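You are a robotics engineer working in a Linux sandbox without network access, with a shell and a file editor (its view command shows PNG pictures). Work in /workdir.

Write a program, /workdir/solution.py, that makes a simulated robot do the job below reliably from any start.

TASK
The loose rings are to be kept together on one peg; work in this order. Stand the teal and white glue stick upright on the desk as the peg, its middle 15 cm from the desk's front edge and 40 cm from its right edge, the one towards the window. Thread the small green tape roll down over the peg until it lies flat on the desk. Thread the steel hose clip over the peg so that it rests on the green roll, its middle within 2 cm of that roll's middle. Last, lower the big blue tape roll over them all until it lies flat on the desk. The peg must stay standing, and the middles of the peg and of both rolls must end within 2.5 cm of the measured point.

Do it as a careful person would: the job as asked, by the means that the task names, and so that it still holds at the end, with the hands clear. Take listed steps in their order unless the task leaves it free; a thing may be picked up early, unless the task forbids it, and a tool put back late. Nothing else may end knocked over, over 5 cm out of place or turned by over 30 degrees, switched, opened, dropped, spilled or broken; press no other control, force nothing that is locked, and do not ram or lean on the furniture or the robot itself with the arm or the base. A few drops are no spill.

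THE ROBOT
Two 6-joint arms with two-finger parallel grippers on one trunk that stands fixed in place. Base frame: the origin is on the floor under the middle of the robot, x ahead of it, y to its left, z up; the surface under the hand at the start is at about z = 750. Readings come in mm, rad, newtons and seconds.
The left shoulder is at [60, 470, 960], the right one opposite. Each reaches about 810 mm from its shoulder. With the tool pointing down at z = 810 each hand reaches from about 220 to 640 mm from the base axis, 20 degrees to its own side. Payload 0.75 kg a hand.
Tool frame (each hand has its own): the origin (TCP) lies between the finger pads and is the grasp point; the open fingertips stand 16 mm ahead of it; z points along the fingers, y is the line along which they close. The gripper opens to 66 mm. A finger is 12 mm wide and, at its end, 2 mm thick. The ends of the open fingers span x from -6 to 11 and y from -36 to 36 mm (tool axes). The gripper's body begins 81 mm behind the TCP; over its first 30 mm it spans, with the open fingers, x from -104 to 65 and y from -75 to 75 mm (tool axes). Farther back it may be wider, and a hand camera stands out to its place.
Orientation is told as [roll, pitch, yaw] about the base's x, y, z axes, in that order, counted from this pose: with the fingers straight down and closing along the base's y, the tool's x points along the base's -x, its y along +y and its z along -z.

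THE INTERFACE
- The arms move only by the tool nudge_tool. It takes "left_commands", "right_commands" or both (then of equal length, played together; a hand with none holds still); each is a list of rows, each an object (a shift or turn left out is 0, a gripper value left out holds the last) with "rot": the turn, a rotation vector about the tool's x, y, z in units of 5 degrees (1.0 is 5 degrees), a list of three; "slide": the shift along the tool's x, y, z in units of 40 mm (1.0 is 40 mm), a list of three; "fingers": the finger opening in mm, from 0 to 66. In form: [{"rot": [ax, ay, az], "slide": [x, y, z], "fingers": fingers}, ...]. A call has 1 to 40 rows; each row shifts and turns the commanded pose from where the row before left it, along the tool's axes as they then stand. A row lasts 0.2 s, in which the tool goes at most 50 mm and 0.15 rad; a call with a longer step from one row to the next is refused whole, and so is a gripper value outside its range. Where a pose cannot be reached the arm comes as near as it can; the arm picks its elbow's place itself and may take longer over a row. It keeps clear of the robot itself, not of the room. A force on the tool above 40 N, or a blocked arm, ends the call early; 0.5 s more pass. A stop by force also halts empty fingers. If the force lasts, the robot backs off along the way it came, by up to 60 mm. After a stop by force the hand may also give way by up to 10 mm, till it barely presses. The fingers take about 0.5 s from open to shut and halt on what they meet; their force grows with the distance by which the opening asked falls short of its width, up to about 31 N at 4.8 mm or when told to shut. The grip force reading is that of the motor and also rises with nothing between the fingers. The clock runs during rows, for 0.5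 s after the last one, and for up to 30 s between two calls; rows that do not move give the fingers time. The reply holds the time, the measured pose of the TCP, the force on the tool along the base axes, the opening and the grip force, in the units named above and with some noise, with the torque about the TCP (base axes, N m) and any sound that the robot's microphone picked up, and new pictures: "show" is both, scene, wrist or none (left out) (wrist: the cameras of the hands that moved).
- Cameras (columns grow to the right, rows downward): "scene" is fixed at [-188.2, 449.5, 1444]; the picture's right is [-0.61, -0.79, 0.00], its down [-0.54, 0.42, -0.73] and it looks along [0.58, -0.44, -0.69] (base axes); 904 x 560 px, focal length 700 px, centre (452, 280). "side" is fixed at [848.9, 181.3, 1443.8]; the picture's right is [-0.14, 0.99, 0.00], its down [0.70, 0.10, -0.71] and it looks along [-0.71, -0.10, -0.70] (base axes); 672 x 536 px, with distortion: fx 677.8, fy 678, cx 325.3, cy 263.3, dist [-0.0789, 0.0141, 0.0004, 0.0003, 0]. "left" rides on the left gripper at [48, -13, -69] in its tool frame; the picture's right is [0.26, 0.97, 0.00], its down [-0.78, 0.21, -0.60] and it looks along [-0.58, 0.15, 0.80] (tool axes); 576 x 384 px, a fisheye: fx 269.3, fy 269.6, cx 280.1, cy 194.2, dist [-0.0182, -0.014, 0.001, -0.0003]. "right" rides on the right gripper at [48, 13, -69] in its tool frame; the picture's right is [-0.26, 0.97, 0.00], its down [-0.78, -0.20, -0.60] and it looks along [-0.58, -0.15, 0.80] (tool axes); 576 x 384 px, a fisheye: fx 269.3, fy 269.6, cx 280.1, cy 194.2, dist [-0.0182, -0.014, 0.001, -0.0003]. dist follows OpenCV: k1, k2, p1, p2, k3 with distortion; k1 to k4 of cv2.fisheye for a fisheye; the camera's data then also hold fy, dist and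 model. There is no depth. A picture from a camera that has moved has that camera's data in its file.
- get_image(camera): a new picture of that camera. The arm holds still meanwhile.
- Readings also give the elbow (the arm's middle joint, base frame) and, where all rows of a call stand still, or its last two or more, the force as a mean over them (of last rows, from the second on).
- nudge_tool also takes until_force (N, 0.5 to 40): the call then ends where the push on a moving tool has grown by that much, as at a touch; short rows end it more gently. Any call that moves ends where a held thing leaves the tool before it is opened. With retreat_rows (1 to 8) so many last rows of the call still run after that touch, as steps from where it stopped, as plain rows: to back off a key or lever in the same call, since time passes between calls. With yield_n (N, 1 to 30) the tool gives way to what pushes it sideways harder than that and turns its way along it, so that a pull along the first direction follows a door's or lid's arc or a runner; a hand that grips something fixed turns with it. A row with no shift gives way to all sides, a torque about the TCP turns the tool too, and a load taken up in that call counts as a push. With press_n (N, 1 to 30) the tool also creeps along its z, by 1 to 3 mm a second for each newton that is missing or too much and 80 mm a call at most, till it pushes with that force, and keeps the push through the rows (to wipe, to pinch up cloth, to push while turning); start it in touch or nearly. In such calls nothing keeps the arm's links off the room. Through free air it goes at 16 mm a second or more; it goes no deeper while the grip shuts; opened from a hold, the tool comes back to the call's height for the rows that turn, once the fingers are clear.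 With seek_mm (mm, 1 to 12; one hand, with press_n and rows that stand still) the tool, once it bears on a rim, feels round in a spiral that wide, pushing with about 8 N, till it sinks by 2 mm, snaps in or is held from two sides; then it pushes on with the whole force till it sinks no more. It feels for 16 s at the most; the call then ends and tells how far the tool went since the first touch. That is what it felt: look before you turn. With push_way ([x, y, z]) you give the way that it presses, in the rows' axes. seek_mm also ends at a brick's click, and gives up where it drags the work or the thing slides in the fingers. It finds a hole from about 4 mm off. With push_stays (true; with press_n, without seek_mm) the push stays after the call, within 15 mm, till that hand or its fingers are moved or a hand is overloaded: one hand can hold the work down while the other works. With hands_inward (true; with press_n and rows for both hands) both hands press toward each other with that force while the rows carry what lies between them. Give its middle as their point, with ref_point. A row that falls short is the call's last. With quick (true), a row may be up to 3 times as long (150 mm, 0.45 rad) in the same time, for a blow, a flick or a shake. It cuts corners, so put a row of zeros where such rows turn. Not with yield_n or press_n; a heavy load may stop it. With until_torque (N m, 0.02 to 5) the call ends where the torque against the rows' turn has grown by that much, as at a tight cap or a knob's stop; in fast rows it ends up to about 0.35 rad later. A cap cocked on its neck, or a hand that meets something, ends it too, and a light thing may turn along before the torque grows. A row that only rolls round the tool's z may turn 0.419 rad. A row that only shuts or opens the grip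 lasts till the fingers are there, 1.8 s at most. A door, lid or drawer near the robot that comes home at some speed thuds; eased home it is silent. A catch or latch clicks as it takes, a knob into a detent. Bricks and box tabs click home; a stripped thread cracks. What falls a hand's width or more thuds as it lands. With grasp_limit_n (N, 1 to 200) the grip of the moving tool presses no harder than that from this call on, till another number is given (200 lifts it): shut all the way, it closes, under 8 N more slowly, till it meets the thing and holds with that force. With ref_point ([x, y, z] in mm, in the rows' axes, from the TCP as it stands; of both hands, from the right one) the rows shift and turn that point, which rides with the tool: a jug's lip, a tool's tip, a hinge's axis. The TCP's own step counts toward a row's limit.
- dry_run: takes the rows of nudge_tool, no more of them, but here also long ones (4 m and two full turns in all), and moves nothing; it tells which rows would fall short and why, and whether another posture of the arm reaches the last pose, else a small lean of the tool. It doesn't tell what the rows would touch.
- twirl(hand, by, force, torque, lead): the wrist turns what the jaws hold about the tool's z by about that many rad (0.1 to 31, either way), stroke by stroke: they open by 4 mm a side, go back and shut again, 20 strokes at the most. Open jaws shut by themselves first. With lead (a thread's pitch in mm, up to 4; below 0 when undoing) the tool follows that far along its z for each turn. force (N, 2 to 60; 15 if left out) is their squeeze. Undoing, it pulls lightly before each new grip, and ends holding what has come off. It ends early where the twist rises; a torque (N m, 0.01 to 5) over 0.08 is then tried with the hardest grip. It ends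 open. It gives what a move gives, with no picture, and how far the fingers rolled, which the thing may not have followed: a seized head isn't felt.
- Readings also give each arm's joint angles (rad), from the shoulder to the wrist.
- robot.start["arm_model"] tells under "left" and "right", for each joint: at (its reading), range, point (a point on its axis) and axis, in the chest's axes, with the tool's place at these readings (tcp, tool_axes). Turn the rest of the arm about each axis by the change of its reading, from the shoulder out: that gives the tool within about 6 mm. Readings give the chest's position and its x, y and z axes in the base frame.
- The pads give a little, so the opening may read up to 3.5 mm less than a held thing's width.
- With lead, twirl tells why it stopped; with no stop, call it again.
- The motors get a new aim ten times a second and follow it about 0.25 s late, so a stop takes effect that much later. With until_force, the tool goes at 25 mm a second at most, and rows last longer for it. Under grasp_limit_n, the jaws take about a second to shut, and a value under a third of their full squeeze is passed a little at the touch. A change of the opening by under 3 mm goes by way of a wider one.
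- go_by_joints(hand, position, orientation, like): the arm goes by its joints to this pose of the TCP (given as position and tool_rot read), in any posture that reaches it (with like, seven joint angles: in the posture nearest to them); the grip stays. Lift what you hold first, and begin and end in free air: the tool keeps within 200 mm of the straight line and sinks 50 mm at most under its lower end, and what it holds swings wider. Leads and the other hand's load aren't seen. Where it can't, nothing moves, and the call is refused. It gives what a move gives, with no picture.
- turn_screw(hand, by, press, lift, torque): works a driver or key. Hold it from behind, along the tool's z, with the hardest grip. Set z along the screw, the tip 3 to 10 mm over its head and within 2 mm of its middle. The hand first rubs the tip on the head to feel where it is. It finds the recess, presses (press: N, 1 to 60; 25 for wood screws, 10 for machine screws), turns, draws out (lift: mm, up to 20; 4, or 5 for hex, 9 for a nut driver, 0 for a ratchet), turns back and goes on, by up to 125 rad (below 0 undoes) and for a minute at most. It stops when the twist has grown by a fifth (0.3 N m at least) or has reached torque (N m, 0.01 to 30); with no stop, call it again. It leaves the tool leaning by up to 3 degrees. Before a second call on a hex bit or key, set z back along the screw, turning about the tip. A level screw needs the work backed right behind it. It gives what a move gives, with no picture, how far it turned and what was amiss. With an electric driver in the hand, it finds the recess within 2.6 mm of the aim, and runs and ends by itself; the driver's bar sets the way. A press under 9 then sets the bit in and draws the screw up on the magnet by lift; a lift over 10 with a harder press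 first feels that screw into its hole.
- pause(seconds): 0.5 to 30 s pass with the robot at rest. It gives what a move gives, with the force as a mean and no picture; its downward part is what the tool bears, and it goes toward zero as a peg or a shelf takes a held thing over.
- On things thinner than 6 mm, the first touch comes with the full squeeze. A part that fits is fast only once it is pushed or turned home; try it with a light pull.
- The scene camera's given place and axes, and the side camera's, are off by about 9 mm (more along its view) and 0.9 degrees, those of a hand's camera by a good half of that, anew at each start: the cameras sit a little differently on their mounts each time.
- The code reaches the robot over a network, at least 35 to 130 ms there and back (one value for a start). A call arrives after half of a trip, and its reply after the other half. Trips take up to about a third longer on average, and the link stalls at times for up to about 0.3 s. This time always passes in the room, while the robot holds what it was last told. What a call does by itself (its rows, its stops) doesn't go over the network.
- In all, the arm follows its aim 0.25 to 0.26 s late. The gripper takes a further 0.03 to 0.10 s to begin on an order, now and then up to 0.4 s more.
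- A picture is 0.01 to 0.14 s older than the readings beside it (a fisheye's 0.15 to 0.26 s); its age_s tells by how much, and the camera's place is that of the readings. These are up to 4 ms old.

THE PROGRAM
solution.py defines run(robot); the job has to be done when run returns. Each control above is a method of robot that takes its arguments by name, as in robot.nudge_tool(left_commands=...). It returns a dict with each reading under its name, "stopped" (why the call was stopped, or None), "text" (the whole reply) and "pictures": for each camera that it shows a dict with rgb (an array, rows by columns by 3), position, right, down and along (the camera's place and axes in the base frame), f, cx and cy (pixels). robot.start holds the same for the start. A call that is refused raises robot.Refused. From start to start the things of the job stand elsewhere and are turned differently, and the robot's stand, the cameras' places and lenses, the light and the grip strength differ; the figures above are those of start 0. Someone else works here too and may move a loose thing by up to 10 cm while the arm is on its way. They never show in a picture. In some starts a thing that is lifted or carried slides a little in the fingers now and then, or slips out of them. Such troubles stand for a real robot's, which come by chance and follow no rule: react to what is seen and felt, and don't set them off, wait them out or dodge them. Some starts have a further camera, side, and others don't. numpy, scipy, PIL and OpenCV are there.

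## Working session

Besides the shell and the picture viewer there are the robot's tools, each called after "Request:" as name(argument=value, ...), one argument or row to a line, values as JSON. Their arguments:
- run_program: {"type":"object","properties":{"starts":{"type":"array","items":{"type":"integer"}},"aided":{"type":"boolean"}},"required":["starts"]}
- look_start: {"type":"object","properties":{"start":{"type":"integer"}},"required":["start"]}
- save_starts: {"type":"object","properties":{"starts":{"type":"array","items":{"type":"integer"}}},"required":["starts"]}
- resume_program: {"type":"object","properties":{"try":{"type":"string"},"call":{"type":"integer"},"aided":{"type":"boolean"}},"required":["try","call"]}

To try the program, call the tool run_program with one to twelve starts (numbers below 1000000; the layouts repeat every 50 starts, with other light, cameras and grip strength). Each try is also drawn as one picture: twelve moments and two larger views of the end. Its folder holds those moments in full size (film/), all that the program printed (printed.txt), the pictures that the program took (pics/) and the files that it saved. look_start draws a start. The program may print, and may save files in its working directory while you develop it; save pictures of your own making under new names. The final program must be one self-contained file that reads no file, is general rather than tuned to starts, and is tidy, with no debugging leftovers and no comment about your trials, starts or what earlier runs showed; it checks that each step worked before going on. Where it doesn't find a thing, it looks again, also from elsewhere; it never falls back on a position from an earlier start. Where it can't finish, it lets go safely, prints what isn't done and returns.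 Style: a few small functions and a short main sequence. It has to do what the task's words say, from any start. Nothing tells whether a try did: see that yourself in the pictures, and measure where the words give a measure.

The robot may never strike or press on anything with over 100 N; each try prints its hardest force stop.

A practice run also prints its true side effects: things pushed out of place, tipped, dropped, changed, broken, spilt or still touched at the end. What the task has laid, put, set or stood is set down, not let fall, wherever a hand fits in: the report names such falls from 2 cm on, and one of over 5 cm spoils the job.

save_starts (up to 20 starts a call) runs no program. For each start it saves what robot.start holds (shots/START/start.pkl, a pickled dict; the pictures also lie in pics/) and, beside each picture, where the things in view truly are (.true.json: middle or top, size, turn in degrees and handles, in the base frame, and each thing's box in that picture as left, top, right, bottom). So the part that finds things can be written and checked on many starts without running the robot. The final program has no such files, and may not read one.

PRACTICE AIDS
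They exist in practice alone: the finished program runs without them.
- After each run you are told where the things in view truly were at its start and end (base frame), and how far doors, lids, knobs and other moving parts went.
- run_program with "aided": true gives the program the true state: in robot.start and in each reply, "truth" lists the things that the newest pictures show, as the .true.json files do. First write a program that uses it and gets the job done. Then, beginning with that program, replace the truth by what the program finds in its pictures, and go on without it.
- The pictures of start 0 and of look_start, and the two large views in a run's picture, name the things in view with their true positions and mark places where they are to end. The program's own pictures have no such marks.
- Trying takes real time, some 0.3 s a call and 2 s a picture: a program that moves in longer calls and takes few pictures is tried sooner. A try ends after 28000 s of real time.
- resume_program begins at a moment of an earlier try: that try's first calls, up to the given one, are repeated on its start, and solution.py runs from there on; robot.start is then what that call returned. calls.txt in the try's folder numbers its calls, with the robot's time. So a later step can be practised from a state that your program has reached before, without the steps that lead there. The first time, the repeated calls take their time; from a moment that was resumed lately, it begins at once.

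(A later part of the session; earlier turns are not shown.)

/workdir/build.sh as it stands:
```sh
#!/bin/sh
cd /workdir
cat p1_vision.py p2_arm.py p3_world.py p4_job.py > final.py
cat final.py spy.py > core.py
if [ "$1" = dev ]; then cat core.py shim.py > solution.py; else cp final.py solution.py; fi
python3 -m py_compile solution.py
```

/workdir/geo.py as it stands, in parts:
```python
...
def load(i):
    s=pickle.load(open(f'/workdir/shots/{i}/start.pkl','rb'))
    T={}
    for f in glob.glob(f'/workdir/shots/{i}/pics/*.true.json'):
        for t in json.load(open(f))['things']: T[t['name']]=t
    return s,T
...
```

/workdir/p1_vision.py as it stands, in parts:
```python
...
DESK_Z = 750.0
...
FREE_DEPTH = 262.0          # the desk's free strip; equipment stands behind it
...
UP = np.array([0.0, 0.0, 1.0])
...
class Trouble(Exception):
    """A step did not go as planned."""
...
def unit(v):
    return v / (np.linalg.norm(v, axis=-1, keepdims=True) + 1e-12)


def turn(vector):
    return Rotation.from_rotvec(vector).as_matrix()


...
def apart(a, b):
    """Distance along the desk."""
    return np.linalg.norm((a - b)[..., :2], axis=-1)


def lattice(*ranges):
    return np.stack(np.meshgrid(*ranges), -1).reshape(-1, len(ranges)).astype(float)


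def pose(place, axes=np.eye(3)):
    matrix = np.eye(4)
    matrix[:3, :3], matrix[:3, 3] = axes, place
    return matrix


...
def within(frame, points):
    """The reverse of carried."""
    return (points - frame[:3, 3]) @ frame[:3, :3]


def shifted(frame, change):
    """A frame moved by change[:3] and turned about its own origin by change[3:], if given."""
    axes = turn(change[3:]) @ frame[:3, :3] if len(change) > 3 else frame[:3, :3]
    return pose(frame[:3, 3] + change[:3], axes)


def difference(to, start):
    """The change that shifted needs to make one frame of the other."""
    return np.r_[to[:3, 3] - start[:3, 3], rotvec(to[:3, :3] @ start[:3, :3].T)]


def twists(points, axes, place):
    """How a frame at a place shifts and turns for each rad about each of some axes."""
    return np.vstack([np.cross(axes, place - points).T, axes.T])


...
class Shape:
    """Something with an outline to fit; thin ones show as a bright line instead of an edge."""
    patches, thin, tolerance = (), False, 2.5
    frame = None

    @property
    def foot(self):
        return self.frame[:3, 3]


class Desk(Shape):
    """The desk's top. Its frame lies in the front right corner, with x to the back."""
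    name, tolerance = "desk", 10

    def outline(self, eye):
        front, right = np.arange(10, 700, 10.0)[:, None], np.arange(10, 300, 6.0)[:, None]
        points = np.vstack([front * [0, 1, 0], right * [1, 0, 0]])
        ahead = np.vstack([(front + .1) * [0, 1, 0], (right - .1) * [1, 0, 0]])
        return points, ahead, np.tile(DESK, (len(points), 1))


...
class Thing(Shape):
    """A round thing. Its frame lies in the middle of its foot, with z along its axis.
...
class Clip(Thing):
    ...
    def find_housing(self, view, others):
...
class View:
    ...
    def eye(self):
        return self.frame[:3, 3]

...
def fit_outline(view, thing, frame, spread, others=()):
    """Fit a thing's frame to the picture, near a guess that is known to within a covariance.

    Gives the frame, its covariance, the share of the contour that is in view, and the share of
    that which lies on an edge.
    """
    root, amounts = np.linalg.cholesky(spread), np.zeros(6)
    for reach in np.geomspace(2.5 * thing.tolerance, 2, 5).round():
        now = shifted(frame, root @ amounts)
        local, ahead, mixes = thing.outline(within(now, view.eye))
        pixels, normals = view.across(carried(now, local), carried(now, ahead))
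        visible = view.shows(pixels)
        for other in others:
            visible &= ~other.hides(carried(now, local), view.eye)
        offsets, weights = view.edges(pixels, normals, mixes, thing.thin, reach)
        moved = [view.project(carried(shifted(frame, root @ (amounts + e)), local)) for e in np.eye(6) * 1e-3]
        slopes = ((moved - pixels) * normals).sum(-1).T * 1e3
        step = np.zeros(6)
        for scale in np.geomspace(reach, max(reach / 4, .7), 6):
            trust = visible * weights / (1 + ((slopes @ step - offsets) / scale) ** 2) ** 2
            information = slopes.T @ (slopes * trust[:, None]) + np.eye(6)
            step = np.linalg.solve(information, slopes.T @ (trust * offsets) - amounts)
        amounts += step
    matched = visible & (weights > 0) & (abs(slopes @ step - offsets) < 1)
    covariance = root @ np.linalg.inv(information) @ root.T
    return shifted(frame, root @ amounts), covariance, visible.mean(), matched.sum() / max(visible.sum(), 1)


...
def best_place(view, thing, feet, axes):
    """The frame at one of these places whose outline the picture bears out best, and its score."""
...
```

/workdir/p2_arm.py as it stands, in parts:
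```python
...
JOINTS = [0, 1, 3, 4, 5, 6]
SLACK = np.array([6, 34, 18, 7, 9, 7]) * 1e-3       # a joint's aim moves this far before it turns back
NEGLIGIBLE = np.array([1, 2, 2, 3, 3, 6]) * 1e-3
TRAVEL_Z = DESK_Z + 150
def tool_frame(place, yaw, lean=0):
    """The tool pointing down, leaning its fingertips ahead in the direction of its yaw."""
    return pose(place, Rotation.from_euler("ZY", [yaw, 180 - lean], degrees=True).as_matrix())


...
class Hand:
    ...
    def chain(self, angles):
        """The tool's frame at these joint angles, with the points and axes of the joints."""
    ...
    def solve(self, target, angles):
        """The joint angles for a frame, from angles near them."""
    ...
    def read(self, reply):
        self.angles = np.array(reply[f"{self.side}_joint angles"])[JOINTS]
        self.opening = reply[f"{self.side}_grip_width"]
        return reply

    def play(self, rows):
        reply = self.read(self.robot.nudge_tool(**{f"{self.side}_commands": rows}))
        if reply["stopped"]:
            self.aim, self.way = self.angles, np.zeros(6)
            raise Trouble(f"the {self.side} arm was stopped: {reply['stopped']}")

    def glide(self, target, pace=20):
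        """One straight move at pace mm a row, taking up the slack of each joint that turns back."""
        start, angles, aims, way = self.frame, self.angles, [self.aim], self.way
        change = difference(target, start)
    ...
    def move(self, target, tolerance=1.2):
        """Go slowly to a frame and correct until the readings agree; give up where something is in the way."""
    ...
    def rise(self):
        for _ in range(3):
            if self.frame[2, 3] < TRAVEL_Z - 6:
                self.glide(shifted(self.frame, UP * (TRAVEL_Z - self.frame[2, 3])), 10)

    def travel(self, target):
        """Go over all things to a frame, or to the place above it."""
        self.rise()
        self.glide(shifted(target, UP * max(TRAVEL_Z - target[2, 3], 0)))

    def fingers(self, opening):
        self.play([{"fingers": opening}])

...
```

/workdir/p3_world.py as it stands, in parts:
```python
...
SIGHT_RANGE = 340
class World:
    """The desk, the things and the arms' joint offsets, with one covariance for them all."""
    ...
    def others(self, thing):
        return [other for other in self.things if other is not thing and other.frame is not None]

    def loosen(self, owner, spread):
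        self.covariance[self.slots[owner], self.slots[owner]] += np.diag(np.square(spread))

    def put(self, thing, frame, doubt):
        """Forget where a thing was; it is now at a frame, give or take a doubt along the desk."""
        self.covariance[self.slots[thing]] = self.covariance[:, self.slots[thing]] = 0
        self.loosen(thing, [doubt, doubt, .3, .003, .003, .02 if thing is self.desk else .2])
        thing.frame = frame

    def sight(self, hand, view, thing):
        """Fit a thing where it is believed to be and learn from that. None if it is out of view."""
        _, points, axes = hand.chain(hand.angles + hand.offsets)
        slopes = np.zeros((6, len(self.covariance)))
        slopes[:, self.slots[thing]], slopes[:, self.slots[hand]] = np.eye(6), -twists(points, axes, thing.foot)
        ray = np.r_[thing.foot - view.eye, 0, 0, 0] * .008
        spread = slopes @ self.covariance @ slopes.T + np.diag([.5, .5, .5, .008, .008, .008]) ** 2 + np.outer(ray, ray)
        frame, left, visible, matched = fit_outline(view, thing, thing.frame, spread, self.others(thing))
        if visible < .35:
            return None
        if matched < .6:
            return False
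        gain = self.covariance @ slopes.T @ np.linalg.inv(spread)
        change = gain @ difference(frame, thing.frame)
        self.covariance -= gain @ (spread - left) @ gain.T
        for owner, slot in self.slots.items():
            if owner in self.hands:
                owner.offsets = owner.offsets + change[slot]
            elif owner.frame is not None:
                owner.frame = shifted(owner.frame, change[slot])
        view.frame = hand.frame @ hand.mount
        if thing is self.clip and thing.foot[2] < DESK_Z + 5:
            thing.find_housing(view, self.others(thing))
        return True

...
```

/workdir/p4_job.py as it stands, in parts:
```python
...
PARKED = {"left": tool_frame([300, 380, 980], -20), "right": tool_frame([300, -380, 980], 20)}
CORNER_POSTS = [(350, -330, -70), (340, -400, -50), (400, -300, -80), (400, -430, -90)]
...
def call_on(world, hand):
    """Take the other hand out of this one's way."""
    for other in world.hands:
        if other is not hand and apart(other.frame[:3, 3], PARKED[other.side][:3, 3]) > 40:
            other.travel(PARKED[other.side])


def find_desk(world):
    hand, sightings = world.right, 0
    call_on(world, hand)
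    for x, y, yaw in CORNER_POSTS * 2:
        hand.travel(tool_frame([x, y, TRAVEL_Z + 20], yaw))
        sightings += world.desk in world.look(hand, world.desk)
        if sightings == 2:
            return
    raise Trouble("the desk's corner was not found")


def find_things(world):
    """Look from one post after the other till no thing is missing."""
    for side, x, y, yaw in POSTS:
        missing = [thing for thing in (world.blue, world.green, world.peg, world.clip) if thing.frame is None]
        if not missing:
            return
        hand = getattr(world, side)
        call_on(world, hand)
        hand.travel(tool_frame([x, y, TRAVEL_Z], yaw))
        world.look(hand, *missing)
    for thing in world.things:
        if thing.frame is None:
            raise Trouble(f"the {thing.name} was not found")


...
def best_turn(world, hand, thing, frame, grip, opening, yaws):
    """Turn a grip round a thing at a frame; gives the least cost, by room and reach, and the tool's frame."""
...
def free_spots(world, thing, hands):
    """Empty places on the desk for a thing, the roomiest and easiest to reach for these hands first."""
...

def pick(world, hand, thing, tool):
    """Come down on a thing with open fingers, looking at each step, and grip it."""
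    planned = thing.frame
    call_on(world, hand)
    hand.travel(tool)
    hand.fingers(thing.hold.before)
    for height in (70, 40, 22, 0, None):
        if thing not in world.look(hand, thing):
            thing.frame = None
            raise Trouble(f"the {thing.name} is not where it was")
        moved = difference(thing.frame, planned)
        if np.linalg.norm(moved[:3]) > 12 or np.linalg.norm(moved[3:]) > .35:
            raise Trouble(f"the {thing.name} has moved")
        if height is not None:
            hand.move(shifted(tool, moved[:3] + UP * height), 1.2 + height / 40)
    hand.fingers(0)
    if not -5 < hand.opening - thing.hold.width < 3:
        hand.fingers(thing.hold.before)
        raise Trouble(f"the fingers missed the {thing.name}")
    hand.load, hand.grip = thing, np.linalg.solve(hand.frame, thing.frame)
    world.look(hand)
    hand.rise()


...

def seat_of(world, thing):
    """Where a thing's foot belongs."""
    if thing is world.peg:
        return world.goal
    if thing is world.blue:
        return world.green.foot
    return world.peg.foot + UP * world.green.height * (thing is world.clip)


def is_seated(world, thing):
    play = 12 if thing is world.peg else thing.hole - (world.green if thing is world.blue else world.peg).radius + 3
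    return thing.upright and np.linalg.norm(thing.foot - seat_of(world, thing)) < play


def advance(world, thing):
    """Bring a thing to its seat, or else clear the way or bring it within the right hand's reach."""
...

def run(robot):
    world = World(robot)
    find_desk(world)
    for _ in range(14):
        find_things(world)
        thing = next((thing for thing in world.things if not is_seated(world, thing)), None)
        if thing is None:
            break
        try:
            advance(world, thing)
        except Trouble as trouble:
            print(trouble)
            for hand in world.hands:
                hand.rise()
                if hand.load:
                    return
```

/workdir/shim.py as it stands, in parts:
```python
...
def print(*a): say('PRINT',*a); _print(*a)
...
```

View /workdir/tmp/a.png

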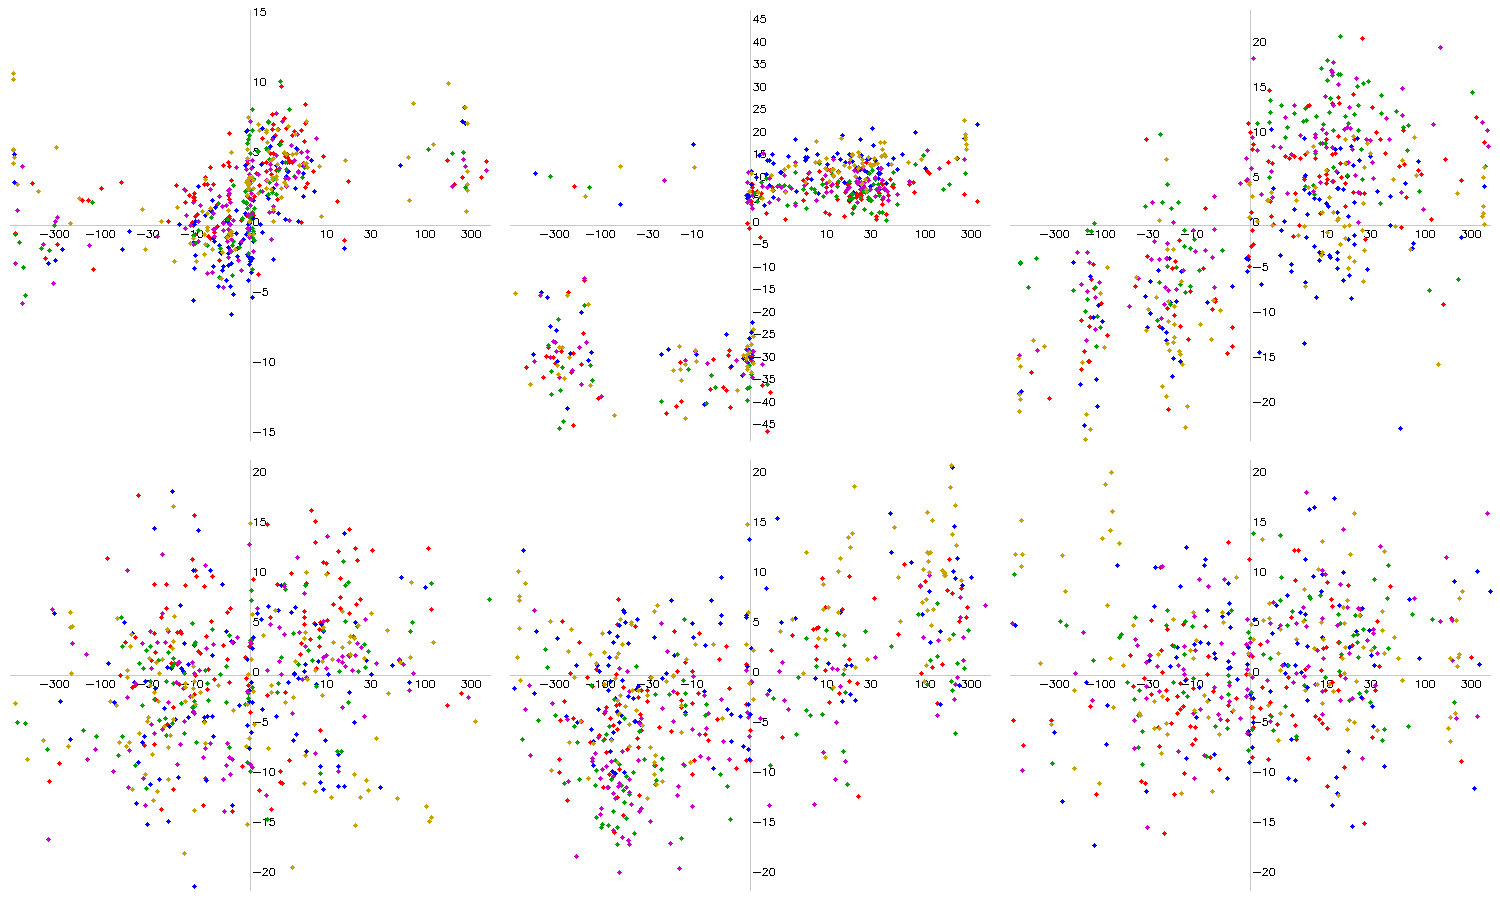

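```bash
cd /workdir && cat > t_lag3.py <<'E'
import pickle,numpy as np
np.set_printoptions(precision=2,suppress=True,linewidth=200)
D=pickle.load(open('tmp/lag.pkl','rb'))
NEG=np.array([1,2,2,3,3,6.]); SL=np.array([6,34,18,7,9,7.])
for j in range(6):
    X=[];Y=[];st={}
    for d in D:
        key=d['run'],d['side']; w,pw,pe,pbig,pL=st.get(key,(0,0,0,0,0))
        da,dq=(d['a1']-d['a0'])[j]*1e3,(d['q1']-d['q0'])[j]*1e3
        s=np.sign(da) if abs(da)>NEG[j] else w; rev=(s-w)/2
        want=da-rev*SL[j]
        L0=(d['a0']-d['q0'])[j]*1e3
        if d['n']<=10 and w and abs(want)<100:
            X.append([max(rev,0),min(rev,0),w*(rev==0),pe,pw*(rev==0),pbig,L0-pL,want,1]); Y.append(da-dq)
        st[key]=(s,rev,dq-want,s*(d['n']>10),(d['a1']-d['q1'])[j]*1e3)
    X,Y=np.array(X),np.array(Y); c=np.linalg.lstsq(X,Y,rcond=None)[0]
    c2=np.linalg.lstsq(X[:,:3],Y,rcond=None)[0]
    print(j,len(Y),'now rms %.1f'%np.sqrt(np.mean((Y-(X[:,0]+X[:,1])*SL[j])**2)),'simple %.1f'%np.std(Y-X[:,:3]@c2),c2,'full %.1f'%np.std(Y-X@c),c)
E
python3 t_lag3.py
```

```text
0 564 now rms 2.2 simple 1.8 [ 4.68  4.29 -0.78] full 1.7 [ 5.12  4.79 -0.31  0.17 -1.16  0.15 -0.26  0.01 -0.04]
1 557 now rms 5.6 simple 5.3 [37.25 37.86 -0.08] full 4.8 [37.52 38.23  0.09  0.29  0.82 -0.85  0.77  0.02 -0.27]
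2 569 now rms 6.0 simple 4.9 [13.71 12.31 -0.13] full 4.6 [14.07 13.2  -0.28  0.27 -0.76 -0.14 -0.06  0.04  0.07]
3 602 now rms 5.5 simple 5.0 [ 3.91  3.78 -1.6 ] full 4.6 [ 4.94  4.91 -1.56  0.3  -1.89 -0.06 -0.43  0.07  0.35]
4 539 now rms 5.6 simple 5.2 [ 4.14  7.23 -0.35] full 4.5 [ 5.52  6.14 -2.2   0.35 -1.14  1.96 -0.53  0.07 -0.3 ]
5 559 now rms 6.0 simple 5.7 [ 4.73  2.98 -1.32] full 5.3 [ 5.86  4.45 -1.16  0.3  -2.84 -1.37 -0.51  0.06 -0.27]
```

```bash
cd /workdir && cp -r p1_vision.py p2_arm.py p3_world.py p4_job.py tmp/ && python3 - <<'E'
import re
def sub(f,a,b,n=1):
    s=open(f).read(); assert s.count(a)>=1,(f,a); open(f,'w').write(s.replace(a,b) if n==0 else s.replace(a,b,n))
f='p1_vision.py'
sub(f,'''    """Something with an outline to fit; thin ones show as a bright line instead of an edge."""
    patches, thin, tolerance = (), False, 2.5
''','''    """Something with an outline to fit, each part of which has to be borne out by a picture.

    Thin ones show as a bright line instead of an edge; the tolerance is in pixels.
    """
    patches, parts, thin, tolerance = (), [slice(None)], False, 2.5
''')
sub(f,'''    name, tolerance = "desk", 10

    def outline(self, eye):
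        front, right = np.arange(10, 700, 10.0)[:, None], np.arange(10, 300, 6.0)[:, None]
''','''    name, parts, tolerance = "desk", [slice(90), slice(90, None)], 10

    def outline(self, eye):
        front, right = np.linspace([10], [900], 90), np.linspace([10], [250], 30)
''')
sub(f,'''    covariance = root @ np.linalg.inv(information) @ root.T
    return shifted(frame, root @ amounts), covariance, visible.mean(), matched.sum() / max(visible.sum(), 1)
''','''    share = min((matched[part].sum() + 1) / (visible[part].sum() + 1) for part in thing.parts)
    return shifted(frame, root @ amounts), root @ np.linalg.inv(information) @ root.T, visible.mean(), share
''')
sub('p2_arm.py','SLACK = np.array([6, 34, 18, 7, 9, 7]) * 1e-3   ','SLACK = np.array([4.5, 37, 13, 4, 5, 4]) * 1e-3')
f='p3_world.py'
s=open(f).read()
a=s.index('    def sight('); 
s=s[:a]+'''    def sight(self, hand, view, thing, least_visible=.15):
        """Fit a thing where it is believed to be, and learn from that if it is there."""
        _, points, axes = hand.chain(hand.angles + hand.offsets)
        slopes = np.zeros((6, len(self.covariance)))
        slopes[:, self.slots[thing]], slopes[:, self.slots[hand]] = np.eye(6), -twists(points, axes, thing.foot)
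        ray = np.r_[thing.foot - view.eye, 0, 0, 0] * .008
        spread = slopes @ self.covariance @ slopes.T + np.diag([.5, .5, .5, .008, .008, .008]) ** 2 + np.outer(ray, ray)
        frame, left, visible, matched = fit_outline(view, thing, thing.frame, spread, self.others(thing))
        if visible < least_visible or matched < (.6 if visible > .35 else .75):
            return False
        gain = self.covariance @ slopes.T @ np.linalg.inv(spread)
        change = gain @ difference(frame, thing.frame)
        self.covariance -= gain @ (spread - left) @ gain.T
        for owner, slot in self.slots.items():
            if owner in self.hands:
                owner.offsets = owner.offsets + change[slot]
            elif owner.frame is not None:
                owner.frame = shifted(owner.frame, change[slot])
        view.frame = hand.frame @ hand.mount
        if thing is self.clip and visible > .8 and thing.foot[2] < DESK_Z + 5:
            thing.find_housing(view, self.others(thing))
        return True

    def follow(self, hand, view):
        """See how the held thing now sits in the fingers. False if it cannot be made out."""
        thing = hand.load
        thing.frame = hand.frame @ hand.grip
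        axes = np.kron(np.eye(2), hand.frame[:3, :3])
        spread = axes @ np.diag([3, 1, 3, .02, .08, .02]) ** 2 @ axes.T
        frame, _, visible, matched = fit_outline(view, thing, thing.frame, spread, self.others(thing))
        if visible < .2 or matched < .6:
            return False
        thing.frame, hand.grip = frame, np.linalg.solve(hand.frame, frame)
        return True

    def places(self, view, thing):
        """Where a thing might stand in a picture."""
        reach = np.arange(-SIGHT_RANGE, SIGHT_RANGE, 8 if thing is self.desk else 2)
        feet = lattice(reach, reach, [DESK_Z]) + view.eye * [1, 1, 0]
        feet = feet[np.linalg.norm(feet - view.eye, axis=1) < SIGHT_RANGE]
        if thing is self.desk:
            return feet
        depth = within(self.desk.frame, feet)[:, 0]
        feet = feet[(depth > -10) & (depth < FREE_DEPTH + 20) & (unit(feet - view.eye) @ view.frame[:3, 2] > .5)]
        for other in self.others(thing):
            feet = feet[apart(feet, other.foot) > other.radius + thing.radius - 8]
        if self.peg.frame is None or thing is self.peg:
            return feet
        threaded = lattice(range(-10, 11), range(-10, 11), [self.green.height * (thing is self.clip)])
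        return np.vstack([feet, self.peg.foot + threaded])

    def search(self, hand, view, thing):
        """Look for a thing anywhere in the picture."""
        frame, score = best_place(view, thing, self.places(view, thing), np.eye(3))
        if score < .2:
            return False
        before = thing.frame, self.covariance.copy()
        self.put(thing, frame, 25)
        if self.sight(hand, view, thing, .35):
            return True
        thing.frame, self.covariance = before
        return False

    def look(self, hand, *wanted):
        """Take a picture and fit the things in it; search it for wanted ones that are not in their places."""
        view, seen = hand.view(), []
        if not hand.calibrated:
            return seen
        self.loosen(hand, .001 + .006 * abs(hand.angles - self.looked_at[hand]))
        self.looked_at[hand] = hand.angles
        if hand.load and self.follow(hand, view):
            seen.append(hand.load)
        if self.desk.frame is not None and self.sight(hand, view, self.desk):
            seen.append(self.desk)
        for thing in self.others(hand.load):
            self.loosen(thing, [.2, .2, 0, 0, 0, 0])
            if np.linalg.norm(thing.foot - view.eye) < SIGHT_RANGE and self.sight(hand, view, thing):
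                seen.append(thing)
        return seen + [thing for thing in wanted if thing not in seen and self.search(hand, view, thing)]
'''
open(f,'w').write(s)
f='p2_arm.py'
sub(f,'''        if reply["stopped"]:
            self.aim, self.way = self.angles, np.zeros(6)
            raise''','''        if reply["stopped"]:
            self.aim, self.way = self.angles, np.zeros(6)
        if self.load and self.opening < self.load.hold.width - 7:
            thing, self.load.frame, self.load = self.load, None, None
            raise Trouble(f"the {thing.name} slipped out of the fingers")
        if reply["stopped"]:
            raise''')
f='p4_job.py'
s=open(f).read()
a,b=s.index('def find_desk('),s.index('def find_things(')
s=s[:a]+'''def find_desk(world):
    """Find the desk's corner, and confirm it from another post."""
    hand = world.right
    call_on(world, hand)
    for x, y, yaw in CORNER_POSTS * 2:
        hand.travel(tool_frame([x, y, TRAVEL_Z + 20], yaw))
        if world.desk.frame is not None and world.desk in world.look(hand):
            return
        world.desk.frame = None
        world.look(hand, world.desk)
    raise Trouble("the desk's corner was not found")


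'''+s[b:]
a=s.index('def pick(')
s=s[:a]+'''def stand_off(tool):
    """The frame at the height of travel from which the fingers point at a frame."""
    return tool @ pose([0, 0, (TRAVEL_Z - tool[2, 3]) / tool[2, 2]])


def confirm(world, hand, tool, thing):
    """Look for a thing that should be at hand, if need be from other sides too."""
    for yaw in (0, 30, -30, 60):
        if yaw:
            hand.travel(stand_off(shifted(tool, np.r_[0, 0, 0, UP * np.radians(yaw)])))
        if thing in world.look(hand, thing):
            return
    thing.frame = None
    raise Trouble(f"the {thing.name} is not where it should be")


def pick(world, hand, thing, tool):
    """Come down on a thing with open fingers, looking at each step, and grip it."""
    planned = thing.frame
    call_on(world, hand)
    hand.travel(stand_off(tool))
    hand.fingers(thing.hold.before)
    for height in (70, 40, 22, 0, None):
        if thing not in world.look(hand, thing):
            thing.frame = None
            raise Trouble(f"the {thing.name} is not where it was")
        moved = difference(thing.frame, planned)
        if np.linalg.norm(moved[:3]) > 12 or np.linalg.norm(moved[3:]) > .35:
            raise Trouble(f"the {thing.name} lies otherwise than planned")
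        if height == 70:
            hand.travel(shifted(tool, moved[:3]))
        if height is not None:
            hand.move(shifted(tool, moved[:3] + UP * height), 1.2 + height / 40)
    hand.fingers(0)
    if not -5 < hand.opening - thing.hold.width < 3:
        hand.fingers(thing.hold.before)
        raise Trouble(f"the fingers missed the {thing.name}")
    hand.load, hand.grip = thing, np.linalg.solve(hand.frame, thing.frame)
    world.look(hand)
    hand.rise()


def level(hand, tool, foot):
    """A frame near the tool's that has the held thing upright with its foot at a place."""
    axes = turn(np.cross((tool @ hand.grip)[:3, 2], UP)) @ tool[:3, :3]
    return pose(foot - axes @ hand.grip[:3, 3], axes)


def place(world, hand, tool, seat):
    """Lower the held thing, looking at each step, till it bears on its seat, and let go."""
    thing = hand.load
    world.look(hand)
    hand.travel(stand_off(tool))
    world.look(hand)
    hand.travel(tool)
    heights = [h for h in (106, 88, 60, 38, 24, 10) if seat()[2] + 4 < DESK_Z + h < (hand.frame @ hand.grip)[2, 3]]
    for height in heights:
        world.look(hand)
        hand.move(level(hand, tool, np.r_[seat()[:2], DESK_Z + height]))
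    world.look(hand)
    for _ in range(3):
        gap = hand.glide(level(hand, tool, seat() - 2.5 * UP), 4)[2] - 2.5
        if gap < 1:
            break
    if gap > 3:
        raise Trouble(f"the {thing.name} does not go down")
    frame, hand.load = hand.frame @ hand.grip, None
    world.put(thing, pose(np.r_[frame[:2, 3], seat()[2]], turn(UP * np.arctan2(frame[1, 0], frame[0, 0]))), 2)
    hand.fingers(thing.hold.after)
    world.look(hand)
    hand.travel(stand_off(tool))
    confirm(world, hand, tool, thing)


def set_aside(world, hand):
    """Put the held thing down on a free spot."""
    thing, grip = hand.load, np.linalg.inv(hand.grip)
    hand.rise()
    for spot in free_spots(world, thing, [hand]):
        cost, tool = best_turn(world, hand, thing, pose(spot), grip, thing.hold.width, Thing.yaws)
        if cost < np.inf:
            return place(world, hand, tool, lambda: spot)
    raise Trouble(f"there is no room for the {thing.name}")


'''+s[s.index('def seat_of('):s.index('def run(')]+'''def next_step(world):
    """Take the next step from the state that things are in. False if none is left."""
    for hand in world.hands:
        if hand.load:
            set_aside(world, hand)
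    find_things(world)
    for thing in world.things:
        if not is_seated(world, thing):
            advance(world, thing)
            return True
    return False


def run(robot):
    world = World(robot)
    find_desk(world)
    for _ in range(20):
        try:
            if not next_step(world):
                break
        except (Trouble, robot.Refused) as trouble:
            print(trouble)
            if "not found" in str(trouble):
                break
    world.right.travel(PARKED["right"])
'''
open(f,'w').write(s)
E
cat > res.py <<'E'
"""Compact summary of dev runs."""
import sys,re,pickle,glob,numpy as np
np.set_printoptions(precision=1,suppress=True,linewidth=200)
for run in sorted(sum([glob.glob('runs/%s*'%a) for a in sys.argv[1:]],[]),key=lambda r:(r[5:8],int(r.split('start')[1]))):
    try: L=open(run+'/out.txt').read().split('\n'); log=pickle.load(open(run+'/log.pkl','rb'))
    except Exception as e: print(run,'no log'); continue
    T={}
    for _,_,r in log: T.update({t['name']:t for t in r.get('truth',[])})
    seq=[]; look=0
    for l in L:
        if l.startswith('look'): look=int(l.split()[1])
        if l.startswith('== pick'): w=l.split(); seq.append(w[2][0].upper()+':'+w[3][:2]+'@%d'%(look+1))
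        if l.startswith('PRINT') or l.startswith('!!!') or 'Traceback' in l: seq.append('[%d %s]'%(look,l.replace('PRINT the ','')[:60]))
    s=''
    if 'teal desk front strip' in T:
        g=np.array(T['teal desk front strip']['top'][:2])+[15,-470]
        s=' '.join('%s%s'%(n[:4],np.array(T[n]['centre'][:2])-g) for n in ('glue stick','insulating tape','masking tape') if n in T)
    print(run[5:],'t=%.0f'%log[-1][2]['time_s'],s,'\n    ',' '.join(seq))
E
./build.sh dev; python3 res.py 011 012
```

```text
011_start1 t=288 glue[3. 8.] insu[3. 7.] mask[ 4. 11.] 
     R:gl@7 R:gr@21 R:ho@37 [37 hose clip has moved] R:ho@38 [40 hose clip has moved] R:ho@41 [41 hose clip has moved] R:ho@42 R:bl@57
012_start0 t=386 glue[6. 2.] insu[ 8. -1.] mask[8. 4.] 
     L:gl@7 R:gl@21 R:gr@35 R:ho@51 [51 hose clip has moved] R:ho@52 L:bl@67 R:bl@83
012_start2 t=362 glue[27.  4.] insu[26.  3.] mask[28.  4.] 
     L:gl@7 R:gl@21 R:gr@35 R:ho@51 L:bl@66 R:bl@82
012_start3 t=391 glue[-2.  6.] insu[1. 4.] mask[0. 8.] 
     R:gl@7 L:gr@21 R:gr@37 R:ho@53 L:bl@68 R:bl@84
012_start4 t=511 glue[2. 8.] insu[6. 8.] mask[ 3. 10.] 
     R:gl@8 R:gr@22 [22 green tape roll is not where it was] R:gr@27 [27 green tape roll is not where it was] R:gr@32 [32 green tape roll is not where it was] R:gr@37 [37 green tape roll is not where it was] R:gr@42 [42 green tape roll is not where it was] R:gr@47 R:ho@63 L:bl@78 R:bl@94
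```

Request:
run_program(
  starts=[2],
  aided=true,
)

```text
start 2: the program ran to its end; ended at 395 s after 279 calls; force stops 0; side effects: none; picture: runs/013_start2/film.png
truly, at the start (base frame, mm): glue stick middle [469.0, 112.0, 798.0], turned 2.0 degrees; teal desk front strip top [385.0, 400.0, 750.0], turned -90.0 degrees; insulating tape middle [421.0, 11.0, 759.0], turned 141.0 degrees; hose clip middle [379.0, -156.0, 756.0], turned 36.0 degrees; masking tape middle [435.0, 247.0, 762.0], turned 65.0 degrees; blue-spot cap middle [561.0, 83.0, 821.0], turned -90.0 degrees; mode dial middle [546.0, 181.0, 802.0], turned to 0.0 degrees (shut 0.0, open 60.0); speed dial middle [546.0, 246.0, 802.0], turned to 90.0 degrees (shut 0.0, open 180.0); green-spot cap middle [561.0, 11.0, 821.0], turned -40.0 degrees; blue-topped cylinder middle [561.0, 83.0, 789.0], turned -90.0 degrees; emergency stop button middle [608.0, 179.0, 819.0], slid to 0.0 (shut 0.0, open 6.0); green-topped cylinder middle [561.0, 11.0, 789.0], turned -40.0 degrees; rear belt selector middle [546.0, 312.0, 802.0], turned to 0.0 degrees (shut -45.0, open 45.0); yellow-spot cap middle [629.0, 83.0, 821.0], turned 10.0 degrees; reset button middle [609.0, 230.0, 794.0], slid to -0.0 (shut 0.0, open 3.0); orange-spot cap middle [629.0, 11.0, 821.0], turned 60.0 degrees
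truly, at the end (base frame, mm): glue stick middle [401.0, -70.0, 798.0], turned -57.0 degrees; teal desk front strip top [385.0, 400.0, 750.0], turned -90.0 degrees; insulating tape middle [402.0, -69.0, 759.0], turned 166.0 degrees; hose clip middle [402.0, -73.0, 775.0], turned -14.0 degrees; masking tape middle [402.0, -67.0, 762.0], turned -26.0 degrees; front belt selector middle [546.0, 378.0, 802.0], turned to 0.0 degrees (shut -45.0, open 45.0); rear belt selector middle [546.0, 312.0, 802.0], turned to 0.0 degrees (shut -45.0, open 45.0); speed dial middle [546.0, 246.0, 802.0], turned to 90.0 degrees (shut 0.0, open 180.0); power switch middle [609.0, 390.0, 796.0], turned to 11.0 degrees (shut -11.0, open 11.0); mode dial middle [546.0, 181.0, 802.0], turned to 0.0 degrees (shut 0.0, open 60.0); speed table note middle [569.0, 479.0, 751.0]; jog button middle [609.0, 265.0, 794.0], slid to -0.0 (shut 0.0, open 3.0); reset button middle [609.0, 230.0, 794.0], slid to -0.0 (shut 0.0, open 3.0); reject bin middle [595.0, -235.0, 775.0], turned -90.0 degrees; emergency stop button middle [608.0, 179.0, 819.0], slid to 0.0 (shut 0.0, open 6.0); blue-spot cap middle [561.0, 83.0, 821.0], turned -90.0 degrees
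truly, parts that move: mode dial turns from 0 (shut) to 60 (open) degrees: 0 at the start, 0 to 0 on the way, 0 at the end; speed dial turns from 0 (shut) to 180 (open) degrees: 90 at the start, 90 to 90 on the way, 90 at the end; emergency stop button slides from 0 (shut) to 6 (open) mm: 0 at the start, 0 to 0 on the way, 0 at the end; rear belt selector turns from -45 (shut) to 45 (open) degrees: 0 at the start, 0 to 0 on the way, 0 at the end; reset button slides from 0 (shut) to 3 (open) mm: -0 at the start, -0 to -0 on the way, -0 at the end; front belt selector turns from -45 (shut) to 45 (open) degrees: 0 at the start, 0 to 0 on the way, 0 at the end; power switch turns from -11 (shut) to 11 (open) degrees: 11 at the start, 11 to 11 on the way, 11 at the end; jog button slides from 0 (shut) to 3 (open) mm: -0 at the start, -0 to -0 on the way, -0 at the end
the blue tape roll lies otherwise than planned
```

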